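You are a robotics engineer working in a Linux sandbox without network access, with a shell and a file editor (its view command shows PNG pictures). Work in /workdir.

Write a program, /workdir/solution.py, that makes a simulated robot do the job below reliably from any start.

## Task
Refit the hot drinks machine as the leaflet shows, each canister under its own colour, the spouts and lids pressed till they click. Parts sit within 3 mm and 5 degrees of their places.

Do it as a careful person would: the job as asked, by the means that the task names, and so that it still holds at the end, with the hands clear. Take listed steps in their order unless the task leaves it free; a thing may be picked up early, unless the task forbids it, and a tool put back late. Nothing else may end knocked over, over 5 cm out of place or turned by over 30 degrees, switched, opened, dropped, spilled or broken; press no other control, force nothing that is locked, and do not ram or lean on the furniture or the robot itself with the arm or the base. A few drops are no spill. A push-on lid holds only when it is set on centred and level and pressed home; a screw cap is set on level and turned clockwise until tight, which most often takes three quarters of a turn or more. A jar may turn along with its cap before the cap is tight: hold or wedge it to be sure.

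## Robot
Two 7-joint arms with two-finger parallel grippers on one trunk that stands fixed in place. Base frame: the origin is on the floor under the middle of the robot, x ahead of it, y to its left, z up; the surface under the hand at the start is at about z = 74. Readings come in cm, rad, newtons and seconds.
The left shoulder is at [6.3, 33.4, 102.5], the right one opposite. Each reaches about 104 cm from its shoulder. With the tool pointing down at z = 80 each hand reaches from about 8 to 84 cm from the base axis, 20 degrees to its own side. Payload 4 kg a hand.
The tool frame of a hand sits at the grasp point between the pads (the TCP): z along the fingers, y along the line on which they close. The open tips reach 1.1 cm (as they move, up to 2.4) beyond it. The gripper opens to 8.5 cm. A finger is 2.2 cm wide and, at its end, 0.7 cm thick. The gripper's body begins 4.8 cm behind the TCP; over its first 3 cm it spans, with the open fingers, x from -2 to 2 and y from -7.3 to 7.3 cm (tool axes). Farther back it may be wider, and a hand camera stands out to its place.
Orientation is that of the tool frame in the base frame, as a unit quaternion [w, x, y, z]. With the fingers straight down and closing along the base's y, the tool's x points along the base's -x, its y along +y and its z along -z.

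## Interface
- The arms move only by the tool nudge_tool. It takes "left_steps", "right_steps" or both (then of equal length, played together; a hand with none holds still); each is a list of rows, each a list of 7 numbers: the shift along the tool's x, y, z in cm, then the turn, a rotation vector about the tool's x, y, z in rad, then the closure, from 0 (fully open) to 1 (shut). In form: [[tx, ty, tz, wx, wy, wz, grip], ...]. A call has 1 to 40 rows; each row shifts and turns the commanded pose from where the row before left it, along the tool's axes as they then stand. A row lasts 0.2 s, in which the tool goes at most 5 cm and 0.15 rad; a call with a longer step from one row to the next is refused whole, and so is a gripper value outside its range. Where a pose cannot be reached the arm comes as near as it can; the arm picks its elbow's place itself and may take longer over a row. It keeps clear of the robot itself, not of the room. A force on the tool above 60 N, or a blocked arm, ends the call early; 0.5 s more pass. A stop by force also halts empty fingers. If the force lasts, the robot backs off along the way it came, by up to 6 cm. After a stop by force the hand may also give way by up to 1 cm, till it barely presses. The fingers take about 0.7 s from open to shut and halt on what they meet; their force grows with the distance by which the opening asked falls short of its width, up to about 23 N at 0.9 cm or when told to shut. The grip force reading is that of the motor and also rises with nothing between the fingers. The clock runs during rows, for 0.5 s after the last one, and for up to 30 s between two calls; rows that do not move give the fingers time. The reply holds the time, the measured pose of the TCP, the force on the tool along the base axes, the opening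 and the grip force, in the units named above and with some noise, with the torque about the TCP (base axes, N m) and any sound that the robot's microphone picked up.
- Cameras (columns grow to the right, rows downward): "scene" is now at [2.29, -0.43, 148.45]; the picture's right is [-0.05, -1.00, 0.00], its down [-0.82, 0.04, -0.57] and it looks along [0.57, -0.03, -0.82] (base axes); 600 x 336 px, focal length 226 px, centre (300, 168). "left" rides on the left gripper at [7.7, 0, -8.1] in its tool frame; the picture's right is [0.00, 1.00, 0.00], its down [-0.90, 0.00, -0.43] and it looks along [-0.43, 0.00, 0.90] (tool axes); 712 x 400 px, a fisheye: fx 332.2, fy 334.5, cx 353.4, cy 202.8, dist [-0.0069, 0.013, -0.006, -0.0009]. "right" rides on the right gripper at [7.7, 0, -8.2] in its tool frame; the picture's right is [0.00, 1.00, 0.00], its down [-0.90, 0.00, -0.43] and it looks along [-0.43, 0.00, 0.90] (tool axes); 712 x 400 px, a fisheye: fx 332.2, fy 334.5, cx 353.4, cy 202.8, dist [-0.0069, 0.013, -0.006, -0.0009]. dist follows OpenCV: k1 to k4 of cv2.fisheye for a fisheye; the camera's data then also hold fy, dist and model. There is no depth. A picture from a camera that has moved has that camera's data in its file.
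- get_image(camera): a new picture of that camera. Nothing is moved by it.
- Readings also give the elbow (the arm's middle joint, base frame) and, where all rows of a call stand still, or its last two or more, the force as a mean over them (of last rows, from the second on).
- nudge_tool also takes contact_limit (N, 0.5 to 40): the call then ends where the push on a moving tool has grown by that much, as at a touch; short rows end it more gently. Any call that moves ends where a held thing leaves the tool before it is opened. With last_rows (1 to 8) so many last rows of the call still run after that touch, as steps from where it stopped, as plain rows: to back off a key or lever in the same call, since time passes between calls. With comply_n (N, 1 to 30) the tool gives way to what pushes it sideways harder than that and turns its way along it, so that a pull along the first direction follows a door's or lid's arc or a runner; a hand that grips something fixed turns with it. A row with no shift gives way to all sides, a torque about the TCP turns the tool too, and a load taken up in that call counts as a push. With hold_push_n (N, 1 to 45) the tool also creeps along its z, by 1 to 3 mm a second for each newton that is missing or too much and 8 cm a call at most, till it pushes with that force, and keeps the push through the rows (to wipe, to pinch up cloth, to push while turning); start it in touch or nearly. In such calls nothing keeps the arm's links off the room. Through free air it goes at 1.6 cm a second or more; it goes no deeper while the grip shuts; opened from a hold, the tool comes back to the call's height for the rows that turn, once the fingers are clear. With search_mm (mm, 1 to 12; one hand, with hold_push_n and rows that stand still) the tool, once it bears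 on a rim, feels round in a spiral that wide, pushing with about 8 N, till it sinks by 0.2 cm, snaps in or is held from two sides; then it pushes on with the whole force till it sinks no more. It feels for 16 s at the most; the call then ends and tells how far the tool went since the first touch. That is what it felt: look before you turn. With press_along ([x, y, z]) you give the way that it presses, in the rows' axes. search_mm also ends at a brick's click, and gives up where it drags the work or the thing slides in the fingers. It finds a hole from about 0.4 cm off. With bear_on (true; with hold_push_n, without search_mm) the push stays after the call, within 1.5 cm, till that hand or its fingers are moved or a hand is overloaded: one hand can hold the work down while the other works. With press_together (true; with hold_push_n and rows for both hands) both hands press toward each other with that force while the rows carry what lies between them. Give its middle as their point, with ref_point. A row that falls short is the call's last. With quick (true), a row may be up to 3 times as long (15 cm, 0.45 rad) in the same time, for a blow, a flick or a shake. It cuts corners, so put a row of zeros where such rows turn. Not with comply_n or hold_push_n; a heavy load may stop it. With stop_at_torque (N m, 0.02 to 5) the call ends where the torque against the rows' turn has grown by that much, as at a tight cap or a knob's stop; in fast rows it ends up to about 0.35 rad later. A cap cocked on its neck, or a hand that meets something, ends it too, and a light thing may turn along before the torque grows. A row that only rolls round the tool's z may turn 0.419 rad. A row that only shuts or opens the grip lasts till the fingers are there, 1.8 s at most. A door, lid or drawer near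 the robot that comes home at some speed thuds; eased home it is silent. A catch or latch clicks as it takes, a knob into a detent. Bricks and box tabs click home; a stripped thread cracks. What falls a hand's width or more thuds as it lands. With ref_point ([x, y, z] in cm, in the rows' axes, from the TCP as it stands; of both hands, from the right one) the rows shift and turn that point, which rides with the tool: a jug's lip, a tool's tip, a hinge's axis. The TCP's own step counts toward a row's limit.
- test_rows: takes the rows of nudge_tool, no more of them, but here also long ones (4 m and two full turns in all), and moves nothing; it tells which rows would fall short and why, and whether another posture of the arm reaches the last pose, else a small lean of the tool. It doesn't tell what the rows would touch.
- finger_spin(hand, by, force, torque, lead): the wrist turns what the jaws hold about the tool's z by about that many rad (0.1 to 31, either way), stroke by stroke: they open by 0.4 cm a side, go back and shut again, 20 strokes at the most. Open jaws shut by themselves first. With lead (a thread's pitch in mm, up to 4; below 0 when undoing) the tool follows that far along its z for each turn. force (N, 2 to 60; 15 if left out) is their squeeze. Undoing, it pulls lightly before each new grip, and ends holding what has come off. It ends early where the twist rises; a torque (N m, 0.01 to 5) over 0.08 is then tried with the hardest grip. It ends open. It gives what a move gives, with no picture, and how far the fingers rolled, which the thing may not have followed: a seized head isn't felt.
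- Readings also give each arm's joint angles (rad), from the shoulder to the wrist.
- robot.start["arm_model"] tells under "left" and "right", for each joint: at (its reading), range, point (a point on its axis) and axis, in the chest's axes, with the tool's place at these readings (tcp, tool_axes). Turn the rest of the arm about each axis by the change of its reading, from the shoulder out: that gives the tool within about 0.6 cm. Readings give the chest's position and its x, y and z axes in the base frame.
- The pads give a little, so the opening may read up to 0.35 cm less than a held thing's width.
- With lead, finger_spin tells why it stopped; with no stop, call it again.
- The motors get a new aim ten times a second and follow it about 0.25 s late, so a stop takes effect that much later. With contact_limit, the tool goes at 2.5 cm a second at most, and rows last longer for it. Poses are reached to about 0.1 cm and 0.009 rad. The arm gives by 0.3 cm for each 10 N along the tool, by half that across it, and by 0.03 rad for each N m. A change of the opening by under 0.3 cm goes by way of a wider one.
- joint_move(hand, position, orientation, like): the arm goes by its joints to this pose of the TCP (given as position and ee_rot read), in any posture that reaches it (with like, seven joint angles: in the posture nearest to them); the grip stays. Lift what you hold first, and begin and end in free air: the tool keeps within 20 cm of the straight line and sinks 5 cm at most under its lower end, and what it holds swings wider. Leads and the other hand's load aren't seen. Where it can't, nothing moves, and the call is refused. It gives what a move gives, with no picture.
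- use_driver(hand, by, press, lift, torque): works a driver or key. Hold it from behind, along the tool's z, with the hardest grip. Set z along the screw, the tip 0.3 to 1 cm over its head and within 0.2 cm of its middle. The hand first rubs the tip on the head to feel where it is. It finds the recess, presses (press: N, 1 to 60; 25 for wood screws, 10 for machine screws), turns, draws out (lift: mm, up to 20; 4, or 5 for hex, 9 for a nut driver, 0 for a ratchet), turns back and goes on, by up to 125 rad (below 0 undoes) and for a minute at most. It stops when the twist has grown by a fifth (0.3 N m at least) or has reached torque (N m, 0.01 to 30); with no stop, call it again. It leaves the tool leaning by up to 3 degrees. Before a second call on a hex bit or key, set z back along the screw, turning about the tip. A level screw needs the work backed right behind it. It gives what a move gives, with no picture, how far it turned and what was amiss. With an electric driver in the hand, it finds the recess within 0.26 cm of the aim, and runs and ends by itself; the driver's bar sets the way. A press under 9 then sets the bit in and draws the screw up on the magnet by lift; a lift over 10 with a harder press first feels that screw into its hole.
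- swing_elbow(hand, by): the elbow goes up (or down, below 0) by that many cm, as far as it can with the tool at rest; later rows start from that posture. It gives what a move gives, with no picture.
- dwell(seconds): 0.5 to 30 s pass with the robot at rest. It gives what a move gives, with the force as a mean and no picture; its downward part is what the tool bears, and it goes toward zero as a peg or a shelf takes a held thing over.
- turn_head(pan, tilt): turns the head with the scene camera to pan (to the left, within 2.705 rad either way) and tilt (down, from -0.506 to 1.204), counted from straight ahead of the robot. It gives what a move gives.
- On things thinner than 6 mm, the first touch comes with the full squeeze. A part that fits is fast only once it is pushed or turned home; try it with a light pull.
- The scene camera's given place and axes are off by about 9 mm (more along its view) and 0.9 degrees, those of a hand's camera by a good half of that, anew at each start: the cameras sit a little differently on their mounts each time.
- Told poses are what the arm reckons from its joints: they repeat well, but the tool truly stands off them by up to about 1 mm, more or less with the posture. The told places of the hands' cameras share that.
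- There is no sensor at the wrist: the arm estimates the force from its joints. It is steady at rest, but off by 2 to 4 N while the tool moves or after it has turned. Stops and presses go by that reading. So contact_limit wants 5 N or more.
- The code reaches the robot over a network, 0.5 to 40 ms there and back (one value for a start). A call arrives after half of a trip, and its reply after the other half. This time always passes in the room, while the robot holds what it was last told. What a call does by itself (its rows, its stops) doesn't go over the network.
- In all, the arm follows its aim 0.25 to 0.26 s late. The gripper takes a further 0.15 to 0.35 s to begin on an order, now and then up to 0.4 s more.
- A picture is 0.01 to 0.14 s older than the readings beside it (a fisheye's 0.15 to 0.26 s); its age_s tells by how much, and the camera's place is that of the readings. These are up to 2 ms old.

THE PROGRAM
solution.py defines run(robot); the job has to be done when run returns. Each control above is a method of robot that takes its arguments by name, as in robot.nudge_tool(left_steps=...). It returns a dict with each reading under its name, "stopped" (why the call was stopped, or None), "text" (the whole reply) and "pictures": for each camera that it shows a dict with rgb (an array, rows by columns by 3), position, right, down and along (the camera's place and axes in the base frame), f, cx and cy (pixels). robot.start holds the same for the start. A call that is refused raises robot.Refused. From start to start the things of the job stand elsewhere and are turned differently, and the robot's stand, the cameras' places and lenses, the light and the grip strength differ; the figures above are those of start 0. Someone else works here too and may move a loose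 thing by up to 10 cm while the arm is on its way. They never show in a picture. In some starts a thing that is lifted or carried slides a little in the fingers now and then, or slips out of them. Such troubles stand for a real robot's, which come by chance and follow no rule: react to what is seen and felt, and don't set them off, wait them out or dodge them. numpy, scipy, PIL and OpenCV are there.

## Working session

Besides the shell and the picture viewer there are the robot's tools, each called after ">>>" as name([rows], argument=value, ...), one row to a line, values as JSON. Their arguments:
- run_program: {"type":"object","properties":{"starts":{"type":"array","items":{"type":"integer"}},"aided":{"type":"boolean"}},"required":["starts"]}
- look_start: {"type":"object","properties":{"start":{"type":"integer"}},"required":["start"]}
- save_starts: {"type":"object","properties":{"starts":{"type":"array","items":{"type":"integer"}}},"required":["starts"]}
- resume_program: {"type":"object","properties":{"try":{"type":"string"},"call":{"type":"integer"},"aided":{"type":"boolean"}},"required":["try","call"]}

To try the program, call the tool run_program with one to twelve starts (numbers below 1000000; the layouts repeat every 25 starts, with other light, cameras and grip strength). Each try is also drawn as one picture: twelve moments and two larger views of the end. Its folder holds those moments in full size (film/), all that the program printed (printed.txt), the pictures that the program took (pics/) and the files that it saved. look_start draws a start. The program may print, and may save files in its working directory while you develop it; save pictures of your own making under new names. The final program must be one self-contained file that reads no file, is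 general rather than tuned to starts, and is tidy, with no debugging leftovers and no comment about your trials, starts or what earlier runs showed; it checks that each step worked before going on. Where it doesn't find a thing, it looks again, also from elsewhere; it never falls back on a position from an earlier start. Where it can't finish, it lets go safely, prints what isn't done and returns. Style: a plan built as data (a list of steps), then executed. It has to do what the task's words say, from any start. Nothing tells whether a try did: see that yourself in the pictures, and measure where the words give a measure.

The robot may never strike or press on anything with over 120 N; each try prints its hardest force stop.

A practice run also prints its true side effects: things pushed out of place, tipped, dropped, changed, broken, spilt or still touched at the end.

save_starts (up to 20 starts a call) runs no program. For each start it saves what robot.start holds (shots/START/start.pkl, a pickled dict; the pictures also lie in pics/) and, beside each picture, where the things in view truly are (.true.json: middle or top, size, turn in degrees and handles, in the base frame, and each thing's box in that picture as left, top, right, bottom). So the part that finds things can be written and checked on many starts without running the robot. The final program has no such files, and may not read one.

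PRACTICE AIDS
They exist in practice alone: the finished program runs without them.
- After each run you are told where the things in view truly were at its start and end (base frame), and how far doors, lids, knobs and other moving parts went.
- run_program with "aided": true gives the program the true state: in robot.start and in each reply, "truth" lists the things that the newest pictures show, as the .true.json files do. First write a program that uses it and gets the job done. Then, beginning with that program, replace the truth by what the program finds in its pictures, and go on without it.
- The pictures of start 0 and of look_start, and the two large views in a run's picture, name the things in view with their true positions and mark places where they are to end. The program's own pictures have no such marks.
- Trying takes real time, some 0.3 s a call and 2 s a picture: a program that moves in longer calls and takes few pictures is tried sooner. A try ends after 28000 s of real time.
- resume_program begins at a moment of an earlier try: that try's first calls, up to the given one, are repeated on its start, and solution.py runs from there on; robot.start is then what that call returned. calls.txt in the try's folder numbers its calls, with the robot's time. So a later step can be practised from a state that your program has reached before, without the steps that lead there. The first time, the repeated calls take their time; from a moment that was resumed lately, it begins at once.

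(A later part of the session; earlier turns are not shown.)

>>> run_program(starts=[25,27,29,31,33,36,38,44], aided=true)

```text
start 25: the program ran to its end; ended at 1022 s after 423 calls; force stops 0; side effects: none; picture: runs/018_start25/film.png
truly, at the start (base frame, cm): mixing funnel middle [56.1, -19.3, 76.2], turned -81.0 degrees; steam trap middle [47.0, -14.6, 74.9], turned -129.0 degrees; tea canister middle [63.7, 20.4, 79.2], turned 73.0 degrees; powder chute middle [39.2, 8.8, 76.2], turned 141.0 degrees; mixing funnel middle [56.7, -28.2, 76.2], turned -84.0 degrees; steam trap middle [47.2, -30.9, 74.9], turned -86.0 degrees; coffee canister middle [46.9, 16.7, 79.2], turned 92.0 degrees; powder chute middle [52.6, 30.1, 76.2], turned -3.0 degrees; drip tray middle [37.2, -23.9, 75.3], turned -88.0 degrees; drip grille middle [36.8, -4.3, 75.0], turned 91.0 degrees; whipper spout middle [66.8, -37.8, 76.3], turned 114.0 degrees; canister lid middle [40.1, 27.9, 75.2], turned -16.0 degrees; whipper spout middle [47.1, -38.9, 76.3], turned -94.0 degrees; canister lid middle [77.2, 34.3, 75.2], turned 82.0 degrees
truly, at the end (base frame, cm): mixing funnel middle [51.8, 4.4, 89.6], turned -66.0 degrees; steam trap middle [51.8, -4.3, 92.1], turned 132.0 degrees; tea canister middle [49.4, 40.3, 76.8], turned -141.0 degrees; powder chute middle [39.2, 8.8, 76.2], turned 141.0 degrees; mixing funnel middle [51.8, -4.4, 89.6], turned -46.0 degrees; steam trap middle [51.8, 4.3, 92.1], turned -116.0 degrees; coffee canister middle [46.9, 16.6, 79.2], turned 90.0 degrees; powder chute middle [57.0, 18.5, 75.6], turned 148.0 degrees; drip tray middle [49.7, 0.1, 76.5], turned 90.0 degrees; drip grille middle [49.8, 0.1, 78.1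], turned 90.0 degrees; canister lid middle [40.1, 27.9, 75.2], turned -16.0 degrees; whipper spout middle [51.8, 4.4, 85.9], turned -109.0 degrees; canister lid middle [77.2, 34.3, 75.2], turned 82.0 degrees; peanut bar middle [41.5, -58.5, 74.8], turned 5.0 degrees; snack box left front ear middle [38.1, -76.5, 74.1], turned to -0.0 degrees (shut 90.0, open 0.0); snack box left inner wall middle [48.0, -68.3, 74.1], turned to 0.0 degrees (shut 90.0, open 0.0)
truly, parts that move: snack box left front ear turns from 90 (shut) to 0 (open) degrees: -0 at the start, -0 to -0 on the way, -0 at the end; snack box left inner wall turns from 90 (shut) to 0 (open) degrees: 0 at the start, 0 to 0 on the way, 0 at the end
funnel: the held thing left the tool
steam trap: the held thing left the tool
steam trap: the held thing left the tool
tea canister: the held thing left the tool
tea canister: no way to take it to its place
tea canister: the fingers met something at the tea canister
tea canister: the fingers met something at the tea canister
tea canister: the fingers met something at the tea canister
tea canister: the fingers met something at the tea canister
tea canister: the fingers met something at the tea canister
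tea canister: the fingers met something at the tea canister
tea canister: the fingers met something at the tea canister
tea canister: the fingers met something at the tea canister
tea canister: the fingers met something at the tea canister
tea canister: no way to take it to its place
giving up: the tea canister can't be fitted
not done: the tea canister at (10.15, 4.4, 19.6) in the machine's frame
not done: the coffee canister at (10.15, -4.4, 19.6) in the machine's frame
not done: the chute at (0, 4.4, 18.3) in the machine's frame
not done: the chute at (0, -4.4, 18.3) in the machine's frame
not done: the lid at (10.15, 4.4, 29.5) in the machine's frame
not done: the lid at (10.15, -4.4, 29.5) in the machine's frame
real 1345 s, sim 1022 s, calls 423 {'test_rows': 28, 'nudge_tool': 545, 'get_image': 132, 'joint_move': 55}

start 27: the program ran to its end; ended at 1546 s after 652 calls; force stops 0; side effects: tm lid0 on the floor; picture: runs/018_start27/film.png
truly, at the start (base frame, cm): mixing funnel middle [45.8, 0.8, 76.2], turned 16.0 degrees; steam trap middle [36.7, -3.8, 74.9], turned -94.0 degrees; tea canister middle [61.4, 30.8, 79.2], turned 80.0 degrees; powder chute middle [27.9, 25.2, 76.2], turned -163.0 degrees; mixing funnel middle [57.9, -22.3, 76.2], turned -69.0 degrees; steam trap middle [38.7, -16.5, 74.9], turned -77.0 degrees; coffee canister middle [63.7, 41.5, 79.2], turned -98.0 degrees; powder chute middle [43.5, 47.5, 76.2], turned 91.0 degrees; drip tray middle [27.7, -8.5, 75.3], turned -87.0 degrees; drip grille middle [28.5, 10.6, 75.0], turned -97.0 degrees; whipper spout middle [60.5, -2.4, 76.3], turned -98.0 degrees; canister lid middle [38.5, 34.3, 75.2], turned -96.0 degrees; whipper spout middle [60.9, -9.4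, 76.3], turned -176.0 degrees; canister lid middle [28.8, 45.1, 75.2], turned 20.0 degrees; spout holder middle [55.0, -7.5, 75.7], turned -90.0 degrees
truly, at the end (base frame, cm): tea canister middle [50.6, 19.5, 98.8], turned -91.0 degrees; powder chute middle [42.9, 19.4, 94.5], turned -86.0 degrees; mixing funnel middle [41.8, 19.4, 89.6], turned -54.0 degrees; coffee canister middle [50.6, 10.6, 98.8], turned -90.0 degrees; drip tray middle [39.7, 14.9, 76.5], turned 90.0 degrees; drip grille middle [39.8, 14.9, 78.1], turned -90.0 degrees; canister lid middle [15.4, 70.5, 1.2], turned -120.0 degrees; whipper spout middle [41.8, 19.4, 85.9], turned -176.0 degrees; canister lid middle [51.9, 19.5, 104.8], turned 90.0 degrees; snack box left front ear middle [28.1, -61.5, 74.1], turned to -0.0 degrees (shut 90.0, open 0.0); snack box front wall middle [28.0, -75.0, 74.1], turned to 0.0 degrees (shut 90.0, open 0.0); idli middle [41.2, 65.7, 75.5], turned -90.0 degrees; snack box left outer wall middle [38.0, -60.8, 74.1], turned to 0.0 degrees (shut 90.0, open 0.0); idli middle [41.2, 73.5, 75.5], turned -90.0 degrees; snack box left wall top middle [38.0, -57.0, 74.1], turned to 0.0 degrees (shut 90.0, open 0.0); snack box middle [38.0, -75.0, 74.1], turned -90.0 degrees
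truly, parts that move: snack box left front ear turns from 90 (shut) to 0 (open) degrees: -0 at the start, -0 to -0 on the way, -0 at the end; snack box front wall turns from 90 (shut) to 0 (open) degrees: 0 at the start, 0 to 0 on the way, 0 at the end; snack box left outer wall turns from 90 (shut) to 0 (open) degrees: 0 at the start, 0 to 0 on the way, 0 at the end; snack box left inner wall turns from 90 (shut) to 0 (open) degrees: 0 at the start, 0 to 0 on the way, 0 at the end; snack box left wall top turns from 90 (shut) to 0 (open) degrees: 0 at the start, 0 to 0 on the way, 0 at the end
drip tray: the fingers met something at the drip tray
drip tray: the drip tray has been moved
steam trap: the held thing left the tool
steam trap: the held thing left the tool
tea canister: the held thing left the tool
chute: the held thing left the tool
lid: the lid has been moved
giving up: the lid is nowhere to be seen
not done: the lid at (10.15, -4.4, 29.5) in the machine's frame
real 1896 s, sim 1546 s, calls 652 {'test_rows': 115, 'nudge_tool': 751, 'get_image': 209, 'joint_move': 110}

start 29: the program ran to its end; ended at 834 s after 358 calls; force stops 0; side effects: none; picture: runs/018_start29/film.png
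truly, at the start (base frame, cm): mixing funnel middle [64.8, 0.6, 76.2], turned -91.0 degrees; steam trap middle [60.2, -17.9, 74.9], turned -161.0 degrees; tea canister middle [86.2, 36.2, 79.2], turned 180.0 degrees; powder chute middle [60.7, 43.5, 76.2], turned 16.0 degrees; mixing funnel middle [64.0, -9.9, 76.2], turned -90.0 degrees; steam trap middle [57.3, -1.8, 74.9], turned 7.0 degrees; coffee canister middle [70.2, 37.0, 79.2], turned 158.0 degrees; powder chute middle [77.7, 48.7, 76.2], turned 106.0 degrees; drip tray middle [47.5, -10.5, 75.3], turned -89.0 degrees; drip grille middle [50.0, 15.7, 75.0], turned -96.0 degrees; whipper spout middle [75.1, -11.5, 76.8], turned 25.0 degrees; canister lid middle [58.0, 32.2, 75.2], turned -98.0 degrees; whipper spout middle [56.2, -9.3, 76.3], turned -32.0 degrees; canister lid middle [49.1, 42.8, 75.2], turned -53.0 degrees
truly, at the end (base frame, cm): mixing funnel middle [61.8, 19.4, 89.6], turned -175.0 degrees; steam trap middle [60.2, -17.9, 74.9], turned -161.0 degrees; powder chute middle [60.7, 43.5, 76.2], turned 16.0 degrees; mixing funnel middle [59.5, 1.8, 76.5], turned -31.0 degrees; steam trap middle [56.9, -2.8, 74.9], turned 4.0 degrees; coffee canister middle [70.2, 37.0, 79.2], turned 158.0 degrees; drip tray middle [59.7, 14.9, 76.5], turned -90.0 degrees; drip grille middle [59.8, 15.0, 78.1], turned -90.0 degrees; whipper spout middle [61.8, 10.6, 85.9], turned 146.0 degrees; canister lid middle [58.0, 32.2, 75.2], turned -98.0 degrees; whipper spout middle [61.8, 19.4, 85.9], turned 148.0 degrees; canister lid middle [49.1, 42.8, 75.2], turned -53.0 degrees; snack box left front ear middle [48.1, -61.5, 74.1], turned to -0.0 degrees (shut 90.0, open 0.0); snack box front wall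 middle [48.0, -75.0, 74.1], turned to 0.0 degrees (shut 90.0, open 0.0)
truly, parts that move: snack box left front ear turns from 90 (shut) to 0 (open) degrees: -0 at the start, -0 to -0 on the way, -0 at the end; snack box front wall turns from 90 (shut) to 0 (open) degrees: 0 at the start, 0 to 0 on the way, 0 at the end; snack box left inner wall turns from 90 (shut) to 0 (open) degrees: 0 at the start, 0 to 0 on the way, 0 at the end
spout: the held thing left the tool
funnel: the held thing left the tool
funnel: no way to take it to its place
funnel: no way to take it to its place
funnel: no way to take it to its place
funnel: no way to take it to its place
funnel: no way to take it to its place
funnel: no way to take it to its place
funnel: no way to take it to its place
funnel: no way to take it to its place
funnel: no way to take it to its place
funnel: no way to take it to its place
funnel: no way to take it to its place
funnel: no way to take it to its place
giving up: the funnel can't be fitted
not done: the funnel at (0, -4.4, 13.4) in the machine's frame
not done: the steam trap at (0, 4.4, 17.2) in the machine's frame
not done: the steam trap at (0, -4.4, 17.2) in the machine's frame
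not done: the tea canister at (10.15, 4.4, 19.6) in the machine's frame
not done: the coffee canister at (10.15, -4.4, 19.6) in the machine's frame
not done: the chute at (0, 4.4, 18.3) in the machine's frame
not done: the chute at (0, -4.4, 18.3) in the machine's frame
not done: the lid at (10.15, 4.4, 29.5) in the machine's frame
not done: the lid at (10.15, -4.4, 29.5) in the machine's frame
real 846 s, sim 834 s, calls 358 {'test_rows': 30, 'nudge_tool': 383, 'joint_move': 95, 'get_image': 111}

start 31: the program ran to its end; ended at 1397 s after 695 calls; force stops 0; side effects: none; picture: runs/018_start31/film.png
truly, at the start (base frame, cm): mixing funnel middle [52.1, -5.0, 76.2], turned -87.0 degrees; steam trap middle [43.6, -7.4, 74.9], turned -77.0 degrees; tea canister middle [60.4, 28.5, 79.2], turned -108.0 degrees; powder chute middle [47.2, 45.2, 76.2], turned 144.0 degrees; mixing funnel middle [42.3, -31.3, 76.2], turned 155.0 degrees; steam trap middle [44.7, -21.0, 74.9], turned 146.0 degrees; coffee canister middle [59.1, 42.1, 79.2], turned 61.0 degrees; powder chute middle [32.8, 42.9, 76.2], turned 133.0 degrees; drip tray middle [33.1, -6.2, 75.3], turned -91.0 degrees; drip grille middle [34.8, 12.2, 75.0], turned -103.0 degrees; whipper spout middle [59.0, -2.6, 76.3], turned 16.0 degrees; canister lid middle [31.3, 30.5, 75.2], turned -163.0 degrees; whipper spout middle [61.0, -26.6, 76.3], turned -145.0 degrees; canister lid middle [44.7, 28.8, 75.2], turned -81.0 degrees; idli middle [46.2, 60.7, 75.5], turned -90.0 degrees; idli middle [54.0, 60.7, 75.5], turned -90.0 degrees
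truly, at the end (base frame, cm): mixing funnel middle [46.8, 5.6, 89.6], turned -163.0 degrees; steam trap middle [46.7, 14.4, 92.1], turned -108.0 degrees; tea canister middle [55.6, 14.4, 98.8], turned -90.0 degrees; powder chute middle [47.9, 5.6, 94.5], turned -90.0 degrees; mixing funnel middle [46.8, 14.4, 89.6], turned 67.0 degrees; steam trap middle [46.7, 5.6, 92.1], turned 162.0 degrees; coffee canister middle [55.5, 5.6, 98.8], turned -90.0 degrees; powder chute middle [47.8, 14.4, 94.5], turned -90.0 degrees; drip tray middle [44.7, 9.9, 76.5], turned -90.0 degrees; drip grille middle [44.8, 9.9, 78.1], turned -90.0 degrees; canister lid middle [57.0, 14.4, 104.8], turned 91.0 degrees; canister lid middle [56.9, 5.6, 104.8], turned -90.0 degrees; snack box left front ear middle [33.1, -66.5, 74.1], turned to -0.0 degrees (shut 90.0, open 0.0); snack box front wall middle [33.0, -80.0, 74.1], turned to 0.0 degrees (shut 90.0, open 0.0); snack box left outer wall middle [43.0, -65.7, 74.1], turned to 0.0 degrees (shut 90.0, open 0.0); idli middle [46.2, 68.5, 75.5], turned -90.0 degrees
truly, parts that move: snack box left front ear turns from 90 (shut) to 0 (open) degrees: -0 at the start, -0 to -0 on the way, -0 at the end; snack box front wall turns from 90 (shut) to 0 (open) degrees: 0 at the start, 0 to 0 on the way, 0 at the end; snack box left outer wall turns from 90 (shut) to 0 (open) degrees: 0 at the start, 0 to 0 on the way, 0 at the end; snack box left wall top turns from 90 (shut) to 0 (open) degrees: 0 at the start, 0 to 0 on the way, 0 at the end; snack box left inner wall turns from 90 (shut) to 0 (open) degrees: 0 at the start, 0 to 0 on the way, 0 at the end
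spout: the spout has been moved
spout: the spout has been moved
spout: the held thing left the tool
spout: no free way for the right hand
spout: no free way for the right hand
spout: no free way for the right hand
spout: no free way for the right hand
spout: no free way for the right hand
spout: the spout doesn't go in
spout: no free way for the right hand
spout: no free way for the right hand
spout: no free way for the right hand
funnel: no free way for the right hand
funnel: the held thing left the tool
lid: the held thing left the tool
lid: the held thing left the tool
real 1490 s, sim 1397 s, calls 695 {'test_rows': 56, 'nudge_tool': 831, 'get_image': 221, 'joint_move': 73}

start 33: the program ran to its end; ended at 1192 s after 539 calls; force stops 0; side effects: none; picture: runs/018_start33/film.png
truly, at the start (base frame, cm): mixing funnel middle [57.4, -32.3, 76.2], turned 91.0 degrees; steam trap middle [53.9, -18.6, 74.9], turned -86.0 degrees; tea canister middle [73.5, 13.6, 79.2], turned -99.0 degrees; powder chute middle [42.6, 24.7, 76.2], turned 95.0 degrees; mixing funnel middle [62.6, -23.7, 76.2], turned 14.0 degrees; steam trap middle [57.9, -46.4, 74.9], turned 65.0 degrees; coffee canister middle [70.2, 26.1, 79.2], turned 90.0 degrees; powder chute middle [57.5, 28.0, 76.2], turned 90.0 degrees; drip tray middle [42.9, -32.5, 75.3], turned -98.0 degrees; drip grille middle [43.6, -7.4, 75.0], turned 81.0 degrees; whipper spout middle [74.5, -27.1, 75.6], turned -71.0 degrees; canister lid middle [47.8, 8.2, 75.2], turned -53.0 degrees; whipper spout middle [74.6, -32.9, 76.3], turned 89.0 degrees; canister lid middle [55.5, 20.0, 75.2], turned 97.0 degrees
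truly, at the end (base frame, cm): mixing funnel middle [56.8, -0.6, 89.6], turned 75.0 degrees; steam trap middle [56.8, -9.3, 92.1], turned -161.0 degrees; tea canister middle [65.6, -0.6, 98.8], turned -90.0 degrees; powder chute middle [57.9, -0.6, 94.5], turned -90.0 degrees; mixing funnel middle [56.8, -9.4, 89.6], turned 48.0 degrees; steam trap middle [56.7, -0.6, 92.1], turned 51.0 degrees; coffee canister middle [65.6, -9.3, 98.8], turned -90.0 degrees; powder chute middle [58.0, -9.4, 94.5], turned -90.0 degrees; drip tray middle [54.7, -4.9, 76.5], turned 90.0 degrees; drip grille middle [54.8, -4.8, 78.1], turned 90.0 degrees; canister lid middle [66.9, -0.6, 104.8], turned -90.0 degrees; canister lid middle [66.9, -9.3, 104.8], turned 90.0 degrees; peanut bar middle [46.5, -63.5, 74.8], turned 5.0 degrees; snack box left front ear middle [43.1, -81.5, 74.1], turned to -0.0 degrees (shut 90.0, open 0.0); snack box left inner wall middle [53.0, -73.3, 74.1], turned to 0.0 degrees (shut 90.0, open 0.0)
truly, parts that move: snack box left front ear turns from 90 (shut) to 0 (open) degrees: -0 at the start, -0 to -0 on the way, -0 at the end; snack box left inner wall turns from 90 (shut) to 0 (open) degrees: 0 at the start, 0 to 0 on the way, 0 at the end
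funnel: the held thing left the tool
funnel: the held thing left the tool
tea canister: the tea canister has been moved
coffee canister: the held thing left the tool
chute: the held thing left the tool
real 1503 s, sim 1192 s, calls 539 {'test_rows': 41, 'nudge_tool': 659, 'get_image': 176, 'joint_move': 81}

start 36: the program ran to its end; ended at 1872 s after 654 calls; force stops 0; side effects: tm spout1 on the floor; picture: runs/018_start36/film.png
truly, at the start (base frame, cm): mixing funnel middle [62.1, -22.9, 76.2], turned -99.0 degrees; steam trap middle [51.5, -19.4, 74.9], turned -99.0 degrees; tea canister middle [74.4, 10.0, 79.2], turned -111.0 degrees; powder chute middle [40.9, 10.8, 76.2], turned 26.0 degrees; mixing funnel middle [56.0, -41.9, 76.2], turned -162.0 degrees; steam trap middle [73.9, -41.3, 74.9], turned -87.0 degrees; coffee canister middle [81.5, 23.1, 79.2], turned 48.0 degrees; powder chute middle [49.2, 29.4, 76.2], turned -168.0 degrees; drip tray middle [41.8, -31.0, 75.3], turned -94.0 degrees; drip grille middle [43.4, -4.6, 75.0], turned -95.0 degrees; whipper spout middle [68.9, -17.1, 76.3], turned -24.0 degrees; canister lid middle [52.2, 9.6, 75.2], turned -98.0 degrees; whipper spout middle [45.1, -18.8, 76.3], turned 1.0 degrees; canister lid middle [58.4, 25.8, 75.2], turned 37.0 degrees
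truly, at the end (base frame, cm): steam trap middle [51.5, -19.4, 74.9], turned -99.0 degrees; tea canister middle [74.4, 10.0, 79.2], turned -111.0 degrees; powder chute middle [40.9, 10.8, 76.2], turned 26.0 degrees; mixing funnel middle [56.0, -41.9, 76.2], turned -162.0 degrees; steam trap middle [73.9, -41.3, 74.9], turned -87.0 degrees; coffee canister middle [81.5, 23.1, 79.2], turned 48.0 degrees; powder chute middle [49.2, 29.4, 76.2], turned -168.0 degrees; drip tray middle [54.7, -4.9, 76.5], turned 90.0 degrees; drip grille middle [54.8, -4.8, 78.1], turned -90.0 degrees; whipper spout middle [56.8, -0.6, 85.9], turned 171.0 degrees; canister lid middle [52.2, 9.6, 75.2], turned -98.0 degrees; whipper spout middle [33.7, -21.5, 2.3], turned -46.0 degrees; canister lid middle [58.4, 25.8, 75.2], turned 37.0 degrees; peanut bar middle [46.5, -63.5, 74.8], turned 5.0 degrees; snack box left front ear middle [43.1, -81.5, 74.1], turned to -0.0 degrees (shut 90.0, open 0.0); snack box left inner wall middle [53.0, -73.3, 74.1], turned to 0.0 degrees (shut 90.0, open 0.0)
truly, parts that move: snack box left front ear turns from 90 (shut) to 0 (open) degrees: -0 at the start, -0 to -0 on the way, -0 at the end; snack box left inner wall turns from 90 (shut) to 0 (open) degrees: 0 at the start, 0 to 0 on the way, 0 at the end
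spout: the held thing left the tool
spout: no way to take it to its place
spout: no way to take it to its place
spout: no way to take it to its place
spout: no way to take it to its place
spout: no way to take it to its place
spout: no way to take it to its place
spout: no way to take it to its place
spout: no way to take it to its place
spout: no way to take it to its place
spout: no way to take it to its place
spout: no way to take it to its place
spout: no way to take it to its place
giving up: the spout can't be fitted
not done: the spout at (0, -4.4, 9.6) in the machine's frame
not done: the funnel at (0, 4.4, 13.4) in the machine's frame
not done: the funnel at (0, -4.4, 13.4) in the machine's frame
not done: the steam trap at (0, 4.4, 17.2) in the machine's frame
not done: the steam trap at (0, -4.4, 17.2) in the machine's frame
not done: the tea canister at (10.15, 4.4, 19.6) in the machine's frame
not done: the coffee canister at (10.15, -4.4, 19.6) in the machine's frame
not done: the chute at (0, 4.4, 18.3) in the machine's frame
not done: the chute at (0, -4.4, 18.3) in the machine's frame
not done: the lid at (10.15, 4.4, 29.5) in the machine's frame
not done: the lid at (10.15, -4.4, 29.5) in the machine's frame
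real 2408 s, sim 1872 s, calls 654 {'joint_move': 143, 'test_rows': 309, 'nudge_tool': 593, 'get_image': 218}

start 38: the program ran to its end; ended at 885 s after 429 calls; force stops 0; side effects: none; picture: runs/018_start38/film.png
truly, at the start (base frame, cm): mixing funnel middle [59.5, -10.8, 76.2], turned 171.0 degrees; steam trap middle [48.9, -11.2, 74.9], turned -87.0 degrees; tea canister middle [69.8, 19.3, 79.2], turned 101.0 degrees; powder chute middle [44.9, 25.2, 76.2], turned 107.0 degrees; mixing funnel middle [56.2, -25.2, 76.2], turned 171.0 degrees; steam trap middle [47.9, -19.1, 74.9], turned -170.0 degrees; coffee canister middle [64.5, 34.6, 79.2], turned -126.0 degrees; powder chute middle [52.8, 38.4, 76.2], turned -160.0 degrees; drip tray middle [37.7, -27.5, 75.3], turned -86.0 degrees; drip grille middle [39.1, 3.5, 75.0], turned -92.0 degrees; whipper spout middle [70.6, -8.9, 76.9], turned -96.0 degrees; canister lid middle [55.0, 21.5, 75.2], turned 172.0 degrees; whipper spout middle [39.7, -12.4, 76.3], turned 17.0 degrees; canister lid middle [44.2, 36.5, 75.2], turned 19.0 degrees
truly, at the end (base frame, cm): mixing funnel middle [51.8, 0.6, 89.6], turned 96.0 degrees; steam trap middle [51.7, 0.6, 92.1], turned -132.0 degrees; tea canister middle [60.7, 9.4, 98.8], turned -90.0 degrees; powder chute middle [53.0, 9.5, 94.5], turned -90.0 degrees; mixing funnel middle [51.8, 9.4, 89.6], turned -175.0 degrees; steam trap middle [51.8, 9.5, 92.1], turned 154.0 degrees; coffee canister middle [60.6, 0.6, 98.8], turned -90.0 degrees; powder chute middle [52.9, 0.6, 94.5], turned -90.0 degrees; drip tray middle [49.7, 4.9, 76.5], turned 90.0 degrees; drip grille middle [49.8, 5.0, 78.1], turned -90.0 degrees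; whipper spout middle [51.8, 9.4, 85.9], turned -171.0 degrees; canister lid middle [61.9, 0.6, 104.8], turned -90.0 degrees; whipper spout middle [51.8, 0.6, 85.9], turned 143.0 degrees; canister lid middle [62.0, 9.4, 104.8], turned -90.0 degrees; snack box left front ear middle [38.1, -71.5, 74.1], turned to -0.0 degrees (shut 90.0, open 0.0); peanut bar middle [41.5, -53.5, 74.8], turned 5.0 degrees
truly, parts that move: snack box left front ear turns from 90 (shut) to 0 (open) degrees: -0 at the start, -0 to -0 on the way, -0 at the end
grille: the grille has been moved
spout: the held thing left the tool
steam trap: the held thing left the tool
lid: the held thing left the tool
real 938 s, sim 885 s, calls 429 {'test_rows': 27, 'nudge_tool': 518, 'get_image': 145, 'joint_move': 43}

start 44: the program ran to its end; ended at 1323 s after 549 calls; force stops 0; side effects: tm chute0 on the floor; picture: runs/018_start44/film.png
truly, at the start (base frame, cm): mixing funnel middle [48.0, 0.1, 76.2], turned -89.0 degrees; steam trap middle [52.7, -18.0, 74.9], turned -90.0 degrees; tea canister middle [76.8, 15.2, 79.2], turned -91.0 degrees; powder chute middle [44.7, 10.1, 76.2], turned 168.0 degrees; mixing funnel middle [55.0, -40.8, 76.2], turned -153.0 degrees; steam trap middle [54.7, -27.4, 74.9], turned -42.0 degrees; coffee canister middle [69.0, 31.4, 79.2], turned -54.0 degrees; powder chute middle [62.5, 16.8, 76.2], turned 4.0 degrees; drip tray middle [42.8, -27.7, 75.3], turned -81.0 degrees; drip grille middle [39.7, -4.3, 75.0], turned -89.0 degrees; whipper spout middle [54.9, -11.7, 76.3], turned -165.0 degrees; canister lid middle [49.5, 20.3, 75.2], turned -65.0 degrees; whipper spout middle [60.8, -15.1, 76.3], turned -114.0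 degrees; canister lid middle [54.7, 31.7, 75.2], turned 110.0 degrees
truly, at the end (base frame, cm): mixing funnel middle [56.8, 4.4, 89.6], turned 137.0 degrees; steam trap middle [56.8, -4.4, 92.1], turned -135.0 degrees; tea canister middle [65.7, 4.4, 98.8], turned -90.0 degrees; mixing funnel middle [56.8, -4.4, 89.6], turned 60.0 degrees; steam trap middle [56.7, 4.4, 92.1], turned -78.0 degrees; coffee canister middle [65.6, -4.4, 98.8], turned -90.0 degrees; powder chute middle [62.9, 12.7, 76.9], turned 4.0 degrees; drip tray middle [54.7, 0.1, 76.5], turned 90.0 degrees; drip grille middle [54.8, 0.2, 78.1], turned -90.0 degrees; canister lid middle [49.5, 20.3, 75.2], turned -65.0 degrees; whipper spout middle [56.8, 4.4, 85.9], turned 172.0 degrees; canister lid middle [56.3, 31.3, 75.2], turned 127.0 degrees; snack box left front ear middle [43.1, -76.5, 74.1], turned to -0.0 degrees (shut 90.0, open 0.0); peanut bar middle [46.5, -58.5, 74.8], turned 5.0 degrees; snack box left inner wall middle [53.0, -68.3, 74.1], turned to 0.0 degrees (shut 90.0, open 0.0); snack box left wall top middle [53.0, -72.0, 74.1], turned to 0.0 degrees (shut 90.0, open 0.0)
truly, parts that move: snack box left front ear turns from 90 (shut) to 0 (open) degrees: -0 at the start, -0 to -0 on the way, -0 at the end; snack box left inner wall turns from 90 (shut) to 0 (open) degrees: 0 at the start, 0 to 0 on the way, 0 at the end; snack box left wall top turns from 90 (shut) to 0 (open) degrees: 0 at the start, 0 to 0 on the way, 0 at the end
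drip tray: the held thing left the tool
funnel: the held thing left the tool
steam trap: the held thing left the tool
coffee canister: the held thing left the tool
chute: the held thing left the tool
chute: the held thing left the tool
giving up: the chute is nowhere to be seen
not done: the chute at (0, 4.4, 18.3) in the machine's frame
not done: the chute at (0, -4.4, 18.3) in the machine's frame
not done: the lid at (10.15, 4.4, 29.5) in the machine's frame
not done: the lid at (10.15, -4.4, 29.5) in the machine's frame
real 1585 s, sim 1323 s, calls 549 {'test_rows': 85, 'nudge_tool': 627, 'get_image': 163, 'joint_move': 125}
```

```bash
cd /workdir; for d in runs/018_*; do echo "== $d"; awk '/DROP/{p=1;n=0} p&&/DROP|found|move |TROUBLE|moved\?/{print substr($0,1,130); n++; if(n>4)p=0}' $d/notes.txt | grep -v "left the tool" ; done
```

```text
== runs/018_start25
 329 #172 DROP funnel [ 56.7 -28.2  95.2] up 1.00
 351 #188 found funnel [ 56.76 -28.18  74.04] 0 1.0 0.87 4 0
 351 #188 move funnel right True 0.1 -30/0 0/0 5.65 7.7 7.7
 392 #208 move steam trap right True 1.1 29/0 0/0 5.7 7.7 7.7
 409 #218 DROP steam trap [ 47.2 -30.9  83.5] up 1.00
 433 #235 found steam trap [ 47.26 -30.95  74.04] 0 1.0 0.93 4 0
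 433 #235 move steam trap right True 1.1 29/0 0/0 5.7 7.7 7.7
 477 #255 move steam trap right True 1.9 105/0 0/0 5.7 7.7 7.7
 502 #267 DROP steam trap [ 47.1 -14.7  86.9] up 1.00
 536 #285 found steam trap [ 47.13 -14.79  74.04] 0 1.0 0.94 4 0
 536 #285 move steam trap right True 2.0 105/0 0/0 5.7 7.7 7.7
 575 #305 move tea canister left True 0.9 163/7 0/7 5.6 7.6 7.6
 612 #320 DROP tea canister [50.3 20.8 97.4] up 1.00
 638 #337 found tea canister [45.36 37.72 77.04] -76 -0.0 0.83 4 1.2
 638 #337 TROUBLE no way to take it to its place
 688 #347 found tea canister [45.33 37.78 76.84] -76 0.0 0.77 4 0
== runs/018_start27
 405 #193 DROP steam trap [36.8 -3.8 90.3] up 1.00
 440 #213 found steam trap [35.59 -7.17 74.06] 0 1.0 0.93 4 0
 440 #213 move steam trap left True 1.1 0/0 14/0 5.7 7.7 7.7
 487 #236 move steam trap left True 1.2 0/0 0/0 5.7 7.7 7.7
 504 #246 DROP steam trap [39.5 -9.7 97.1] up 1.00
 548 #267 found steam trap [39.49 -9.78 74.06] 0 1.0 0.91 4 0
 548 #267 move steam trap left True 1.1 0/0 0/0 5.7 7.7 7.7
 592 #290 move tea canister left True 3.5 -99/16 89/16 0.2 2.2 2.2
 626 #302 DROP tea canister [44.7 35.  99.6] up 1.00
 651 #320 found tea canister [40.87 36.84 76.86] 86 0.0 0.74 4 0
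 651 #320 move tea canister left False 6.1 -94/0 59/0 1.85 3.9 3.9
 716 #339 move tea canister right False 6.0 -30/45 89/-44 0.2 2.2 2.2
 892 #416 DROP chute [42.8 38.5 90.1] up 1.00
 927 #434 move chute right True 1.3 -73/7 0/7 3.4 5.4 5.4
 963 #443 moved? lid 0.01 64 [38.5 34.3 74.1] False
1202 #519 found chute [41.54 36.73 78.83] -129 -0.9 0.63 4 1.2
== runs/018_start29
 310 #142 DROP spout [ 59.  -11.1  91.4] up 1.00
 334 #159 found spout [ 58.89 -11.2   74.53] -130 0.4 0.87 4 1.2
 334 #159 move spout left True 4.6 -113/-21 14/43 3.2 5.2 5.2
 399 #183 move funnel left True 1.2 119/-8 164/-8 5.65 7.7 7.7
 425 #195 DROP funnel [58.7  1.1 93.5] up 1.00
 466 #216 found funnel [58.64 -0.09 75.98] 67 0.3 0.74 4 0
 466 #216 move funnel right True 2.8 -59/-24 -150/-24 5.65 7.7 7.7
 510 #235 TROUBLE no way to take it to its place
== runs/018_start31
 321 #154 DROP spout [48.7 -9.7 92.1] up 0.73
 362 #175 found spout [ 47.14 -17.64  78.52] 180 -1.0 0.72 4 0
 362 #175 move spout right False 4.7 -45/45 -60/-45 1.45 3.4 3.4
 416 #195 move spout right True 4.3 119/-51 0/38 3.2 5.2 5.2
 846 #422 DROP funnel [ 42.3 -31.3  79.9] up 1.00
 879 #439 found funnel [ 42.29 -29.67  73.92] 0 1.0 0.93 4 0
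 879 #439 move funnel right True 0.6 29/0 -15/0 5.65 7.7 7.7
 922 #459 move funnel left True 1.5 89/7 14/7 5.65 7.7 7.7
1240 #613 DROP lid [ 47.6  25.4 109.2] up 1.00
1265 #629 found lid [48.   25.92 73.92] 153 1.0 0.92 4 0
1265 #629 move lid left True 2.1 106/7 0/7 1.4 3.4 3.4
1287 #640 DROP lid [31.2 30.5 82.9] up 1.00
1318 #656 found lid [31.54 30.61 73.92] 107 1.0 0.87 4 0
1318 #656 move lid left True 2.0 106/7 0/7 1.4 3.4 3.4
1354 #675 move lid left True 5.0 152/-24 179/-24 1.4 3.4 3.4
== runs/018_start33
 376 #176 DROP funnel [ 57.2 -30.7  93.5] up 1.00
 407 #193 found funnel [ 57.17 -30.69  74.  ] 0 1.0 0.87 4 0
 407 #193 move funnel right True 0.1 29/0 0/0 5.65 7.7 7.7
 451 #213 move funnel right True 0.1 -30/0 0/0 5.65 7.7 7.7
 470 #224 DROP funnel [ 62.6 -23.5  90. ] up 1.00
 492 #240 found funnel [ 62.64 -23.59  74.  ] 0 1.0 0.9 4 0
 492 #240 move funnel right True 0.1 -30/0 0/0 5.65 7.7 7.7
 534 #259 move steam trap right True 0.9 15/0 0/0 5.7 7.7 7.7
 717 #333 DROP coffee canister [ 64.8  11.7 112.9] up 1.00
 746 #350 found coffee canister [72.7   8.35 74.  ] -179 1.0 0.85 4 0
 746 #350 move coffee canister left False 6.6 91/-38 -150/-38 0.2 2.2 2.2
 811 #368 move coffee canister left True 2.9 119/-31 179/-31 5.6 7.6 7.6
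 918 #418 DROP chute [53.7 15.6 99. ] up 1.00
 945 #435 found chute [51.92 15.01 75.65] -88 0.0 0.86 4 0
 945 #435 move chute right False 3.0 2/0 149/0 5.65 7.7 7.7
 992 #442 found lid [55.51 21.65 74.  ] -2 1.0 0.76 4 0
== runs/018_start36
 246 #118 DROP spout [ 49.  -12.7  91.3] up 1.00
 267 #134 move spout right False 2.2 89/24 -45/24 3.2 5.2 5.2
 289 #139 moved? spout 0.5 45 [ 68.9 -17.   74. ] False
 318 #152 move spout right True 0.4 29/0 0/0 3.2 5.2 5.2
== runs/018_start38
 231 #113 DROP spout [ 39.8 -12.5  87.7] up 1.00
 267 #133 found spout [37.52 -7.46 74.57] 107 0.4 0.85 4 1.2
 267 #133 move spout right True 2.1 75/24 0/24 3.2 5.2 5.2
 317 #154 move spout right True 3.1 -66/30 149/-37 3.2 5.2 5.2
 462 #222 DROP steam trap [ 49.  -12.1  97. ] up 1.00
 484 #238 found steam trap [ 49.17 -11.65  75.86] -1 1.0 0.87 4 1.2
 484 #238 move steam trap left True 1.3 44/0 0/0 5.7 7.7 7.7
 532 #260 move steam trap left True 1.7 45/0 0/0 5.7 7.7 7.7
 776 #371 DROP lid [ 49.3  21.6 109.3] up 1.00
 806 #388 found lid [49.34 21.57 74.01] 22 1.0 0.94 4 0
 806 #388 move lid left True 1.8 -70/-8 179/-8 1.4 3.4 3.4
 842 #408 move lid left True 2.6 -158/24 0/24 1.4 3.4 3.4
== runs/018_start44
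 108 #50 DROP funnel [47.9  0.1 83.8] up 1.00
 129 #66 found funnel [46.39 -2.91 75.9 ] -92 0.3 0.74 4 0
 129 #66 move funnel right False 2.6 92/34 -60/-38 5.65 7.7 7.7
 194 #88 move drip tray right True 1.5 -80/0 89/0 0.3 2.3 2.3
 475 #210 DROP funnel [ 54.4 -15.2  93.4] up 1.00
 505 #228 found funnel [ 57.23 -17.42  75.9 ] 15 0.3 0.66 4 0
 505 #228 move funnel right True 0.2 -45/0 0/0 5.65 7.7 7.7
 543 #247 move funnel right True 4.3 24/-12 0/58 5.65 7.7 7.7
 618 #277 DROP steam trap [ 54.7 -27.3  93.6] up 1.00
 643 #294 found steam trap [ 54.74 -27.4   73.97] 0 1.0 0.93 4 0
 643 #294 move steam trap right True 1.2 29/0 0/0 5.7 7.7 7.7
 687 #314 move steam trap right True 1.0 45/0 0/0 5.7 7.7 7.7
 815 #368 DROP coffee canister [54.  24.9 99.6] up 1.00
 840 #385 found coffee canister [49.64 32.41 76.77] 44 0.0 0.71 4 0
 840 #385 move coffee canister right False 6.1 43/7 179/7 1.85 3.9 3.9
 906 #407 move coffee canister right True 6.1 91/45 -90/-44 0.2 2.2 2.2
 989 #443 DROP chute [45.7 10.9 99.1] up 1.00
1019 #460 move chute left True 2.7 -85/7 179/7 3.4 5.4 5.4
1045 #472 DROP chute [62.6 15.8 91.5] up 1.00
1289 #547 TROUBLE the chute is nowhere to be seen
```

```bash
cd /workdir; sed -n '/DROP tea/,$p' runs/018_start25/notes.txt | cut -c1-170 | grep -v posture | head -70; cat dev/calls.py; cat dev/pics.py
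```

```text
 612 #320 DROP tea canister [50.3 20.8 97.4] up 1.00
 616 #323 travel left 23 [ 20.19 106.8 ] the held thing left the tool
 616 #323 TROUBLE the held thing left the tool
 626 #329 travel left 16 [0.13 0.16] None
 632 #333 travel left 13 [0.09 0.11] None
 638 #336 travel left 25 [0.07 0.34] None
 638 #337 found tea canister [45.36 37.72 77.04] -76 -0.0 0.83 4 1.2
 638 #337 TROUBLE no way to take it to its place
 673 #340 travel left 13 [0.16 0.4 ] None
 682 #343 travel left 37 [0.09 0.49] None
 688 #346 travel left 25 [0.06 0.38] None
 688 #347 found tea canister [45.33 37.78 76.84] -76 0.0 0.77 4 0
 688 #347 move tea canister left False 8.6 -166/31 -89/31 0.2 1.3 1.3
 724 #350 travel left 16 [0.05 0.18] None
 724 #351 observe tea canister 0.63 200 [-0.02  0.   -0.14  0.    0.01 -0.  ] ERR -0.19 -0.06 0.04 yaw -86 tilt 90
 724 #351 found chute [57.15 21.05 75.69] -31 0.0 0.7 16 0
 724 #351 moved? chute 0.0 56 [52.5 29.  74. ] True
 732 #352 TROUBLE the fingers met something at the tea canister
 742 #356 travel left 32 [0.1  0.26] None
 749 #360 travel left 13 [0.08 0.14] None
 755 #363 travel left 25 [0.03 0.36] None
 755 #364 found chute [57.18 20.99 75.69] -32 0.0 0.84 4 0
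 755 #364 move tea canister left False 11.3 -167/31 150/-57 0.2 1.3 1.3
 790 #368 travel left 17 [0.07 0.16] None
 790 #369 observe tea canister 0.72 202 [-0.03  0.   -0.1   0.    0.01 -0.  ] ERR -0.08 -0.09 0.04 yaw -30 tilt 90
 793 #370 TROUBLE the fingers met something at the tea canister
 796 #372 move tea canister left False 12.7 -167/31 150/-57 0.2 1.3 1.3
 822 #375 travel left 1 [0.05 1.7 ] None
 822 #376 observe tea canister 0.72 206 [-0.08  0.   -0.15  0.    0.01 -0.  ] ERR -0.11 -0.09 0.04 yaw -30 tilt 90
 825 #377 TROUBLE the fingers met something at the tea canister
 828 #379 move tea canister left False 14.1 -168/31 150/-57 0.2 1.3 1.3
 854 #382 travel left 1 [0.02 0.36] None
 854 #383 observe tea canister 0.73 214 [ 0.06  0.    0.03  0.   -0.01  0.  ] ERR -0.11 -0.07 0.04 yaw -28 tilt 90
 857 #384 TROUBLE the fingers met something at the tea canister
 861 #386 move tea canister left False 15.7 -167/31 150/-57 0.2 1.3 1.3
 883 #389 travel left 1 [0.27 1.91] None
 883 #390 observe tea canister 0.71 202 [-0.13  0.   -0.15  0.    0.02 -0.  ] ERR -0.13 -0.09 0.04 yaw -30 tilt 90
 886 #391 TROUBLE the fingers met something at the tea canister
 889 #393 move tea canister left False 17.1 -168/31 150/-57 0.2 1.3 1.3
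 908 #396 travel left 1 [0.06 0.33] None
 908 #397 observe tea canister 0.67 203 [-0.01  0.   -0.07  0.    0.   -0.  ] ERR -0.10 -0.10 0.04 yaw -30 tilt 90
 911 #398 TROUBLE the fingers met something at the tea canister
 914 #400 move tea canister left False 18.5 -168/31 150/-57 0.2 1.3 1.3
 934 #403 travel left 1 [0.06 0.36] None
 934 #404 observe tea canister 0.66 201 [-0.09  0.   -0.03  0.    0.01 -0.  ] ERR -0.12 -0.08 0.04 yaw -30 tilt 90
 936 #405 TROUBLE the fingers met something at the tea canister
 939 #407 move tea canister left False 19.8 -169/31 -149/-57 0.2 1.3 1.3
 959 #410 travel left 1 [0.02 0.09] None
 959 #411 observe tea canister 0.74 202 [-0.02  0.   -0.19  0.    0.01 -0.  ] ERR -0.20 -0.13 0.04 yaw -30 tilt 90
 962 #412 TROUBLE the fingers met something at the tea canister
 965 #414 move tea canister left False 19.1 -169/31 -29/31 0.2 1.3 1.3
 997 #417 travel left 1 [0.01 0.33] None
 997 #418 observe tea canister 0.74 200 [-0.17  0.   -0.19  0.    0.01 -0.  ] ERR -0.19 -0.07 0.04 yaw -30 tilt 90
1000 #419 TROUBLE the fingers met something at the tea canister
1004 #421 TROUBLE no way to take it to its place
1004 #421 TROUBLE the tea canister can't be fitted
1022 #423 travel left 17 [0.43 0.23] None
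import sys,pickle,numpy as np
log=pickle.load(open(f'/workdir/runs/{sys.argv[1]}/log.pkl','rb'))[1]
for i in range(int(sys.argv[2]),int(sys.argv[3])+1):
    n,k,r=log[i-1]
    if isinstance(r,tuple): print(i,n,r); continue
    if n=='get_image':
        if len(sys.argv)>4: print(i,'img',[(t['centre'],t['tilt'],t['yaw']) for t in r.get('truth') or [] if sys.argv[4] in t['name']])
        continue
    if n=='test_rows': print(i,n,r['text'][:200]); continue
    h='left' if 'left_steps' in k or k.get('hand')=='left' else 'right'; rows=k.get(h+'_steps',[])
    print(i,n,h,len(rows),{a:b for a,b in k.items() if 'steps' not in a and a not in('position','orientation','like')},r['time_s'],r[h+'_position'],r[h+'_force'],r[h+'_grip_width'],r.get('heard'),r['stopped'])
from eng import *
run=sys.argv[1]; calls=[int(c) for c in sys.argv[2:]]
W,V=runworld(run)
ims=[]
for c in calls:
    v=min(V,key=lambda v:abs(v.call-c)); im=(255*(v.rgb/255.)**.7).astype(np.uint8)[::-1,::-1].copy(); cv2.putText(im,str(v.call),(60,30),0,1,(255,0,0),2); ims.append(im)
show(sheet(ims,2))
```

```bash
cd /workdir; dev/py calls.py 018_start25 347 354 tea; dev/py calls.py 018_start25 367 378 tea;  dev/py pics.py 018_start25 337 351 369 376
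```

```text
347 img [([51.8, -4.3, 92.1], 0, 132.0), ([50.2, 40.3, 76.8], 90, -81.0), ([51.8, 4.3, 92.1], 0, -116.0)]
348 nudge_tool left 1 {} 719.5 [45.36, 39.06, 94.9] [2.0, -0.2, 1.6] 1.33 None None
349 test_rows every row is in reach
350 nudge_tool left 19 {} 724.4 [60.58, 36.43, 84.18] [-0.4, -0.4, 1.3] 1.33 None None
351 img [([51.8, -4.3, 92.1], 0, 132.0), ([50.2, 40.3, 76.8], 90, -81.0), ([51.8, 4.3, 92.1], 0, -116.0)]
352 nudge_tool left 17 {'contact_limit': 7} 731.9 [58.64, 35.82, 81.19] [-0.1, 1.1, -1.7] 1.33 None stopped in row 11 (left hand): the force on the tool changed by as much as was asked; the commanded pose now lies on the row's line, as far along as the tool got
353 nudge_tool left 1 {} 733.0 [58.65, 35.82, 81.15] [0.0, 1.1, -0.5] 2.51 None None
354 nudge_tool left 8 {} 734.8 [61.47, 36.54, 85.86] [-1.1, 0.7, -0.2] 2.51 None None
367 test_rows every row is in reach
368 nudge_tool left 20 {} 789.7 [60.52, 36.24, 84.16] [-0.7, 2.0, -1.3] 1.33 None None
369 img [([51.8, -4.3, 92.1], 0, 132.0), ([50.0, 40.3, 76.8], 90, -138.0), ([51.8, 4.3, 92.1], 0, -116.0)]
370 nudge_tool left 18 {'contact_limit': 7} 792.6 [58.37, 35.7, 81.2] [-0.4, 0.0, 1.1] 1.33 None stopped in row 11 (left hand): the force on the tool changed by as much as was asked; the commanded pose now lies on the row's line, as far along as the tool got
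371 nudge_tool left 1 {} 793.7 [58.44, 35.68, 81.11] [-0.3, -1.2, 0.0] 2.51 None None
372 nudge_tool left 8 {} 796.1 [61.89, 36.54, 87.13] [0.5, -0.3, 0.1] 2.51 None None
373 nudge_tool left 1 {} 821.1 [61.89, 36.54, 87.13] [0.5, -1.3, -0.4] 1.33 None None
374 test_rows every row is in reach
375 nudge_tool left 4 {} 822.5 [60.38, 36.13, 84.17] [0.2, -0.6, 0.8] 1.33 None None
376 img [([51.8, -4.3, 92.1], 0, 132.0), ([49.9, 40.3, 76.8], 90, -138.0), ([51.8, 4.3, 92.1], 0, -116.0)]
377 nudge_tool left 18 {'contact_limit': 7} 825.4 [58.28, 35.58, 81.16] [0.0, 0.3, -0.8] 1.33 None stopped in row 11 (left hand): the force on the tool changed by as much as was asked; the commanded pose now lies on the row's line, as far along as the tool got
378 nudge_tool left 1 {} 826.6 [58.37, 35.59, 81.12] [-0.6, 1.2, -0.9] 2.51 None None
```

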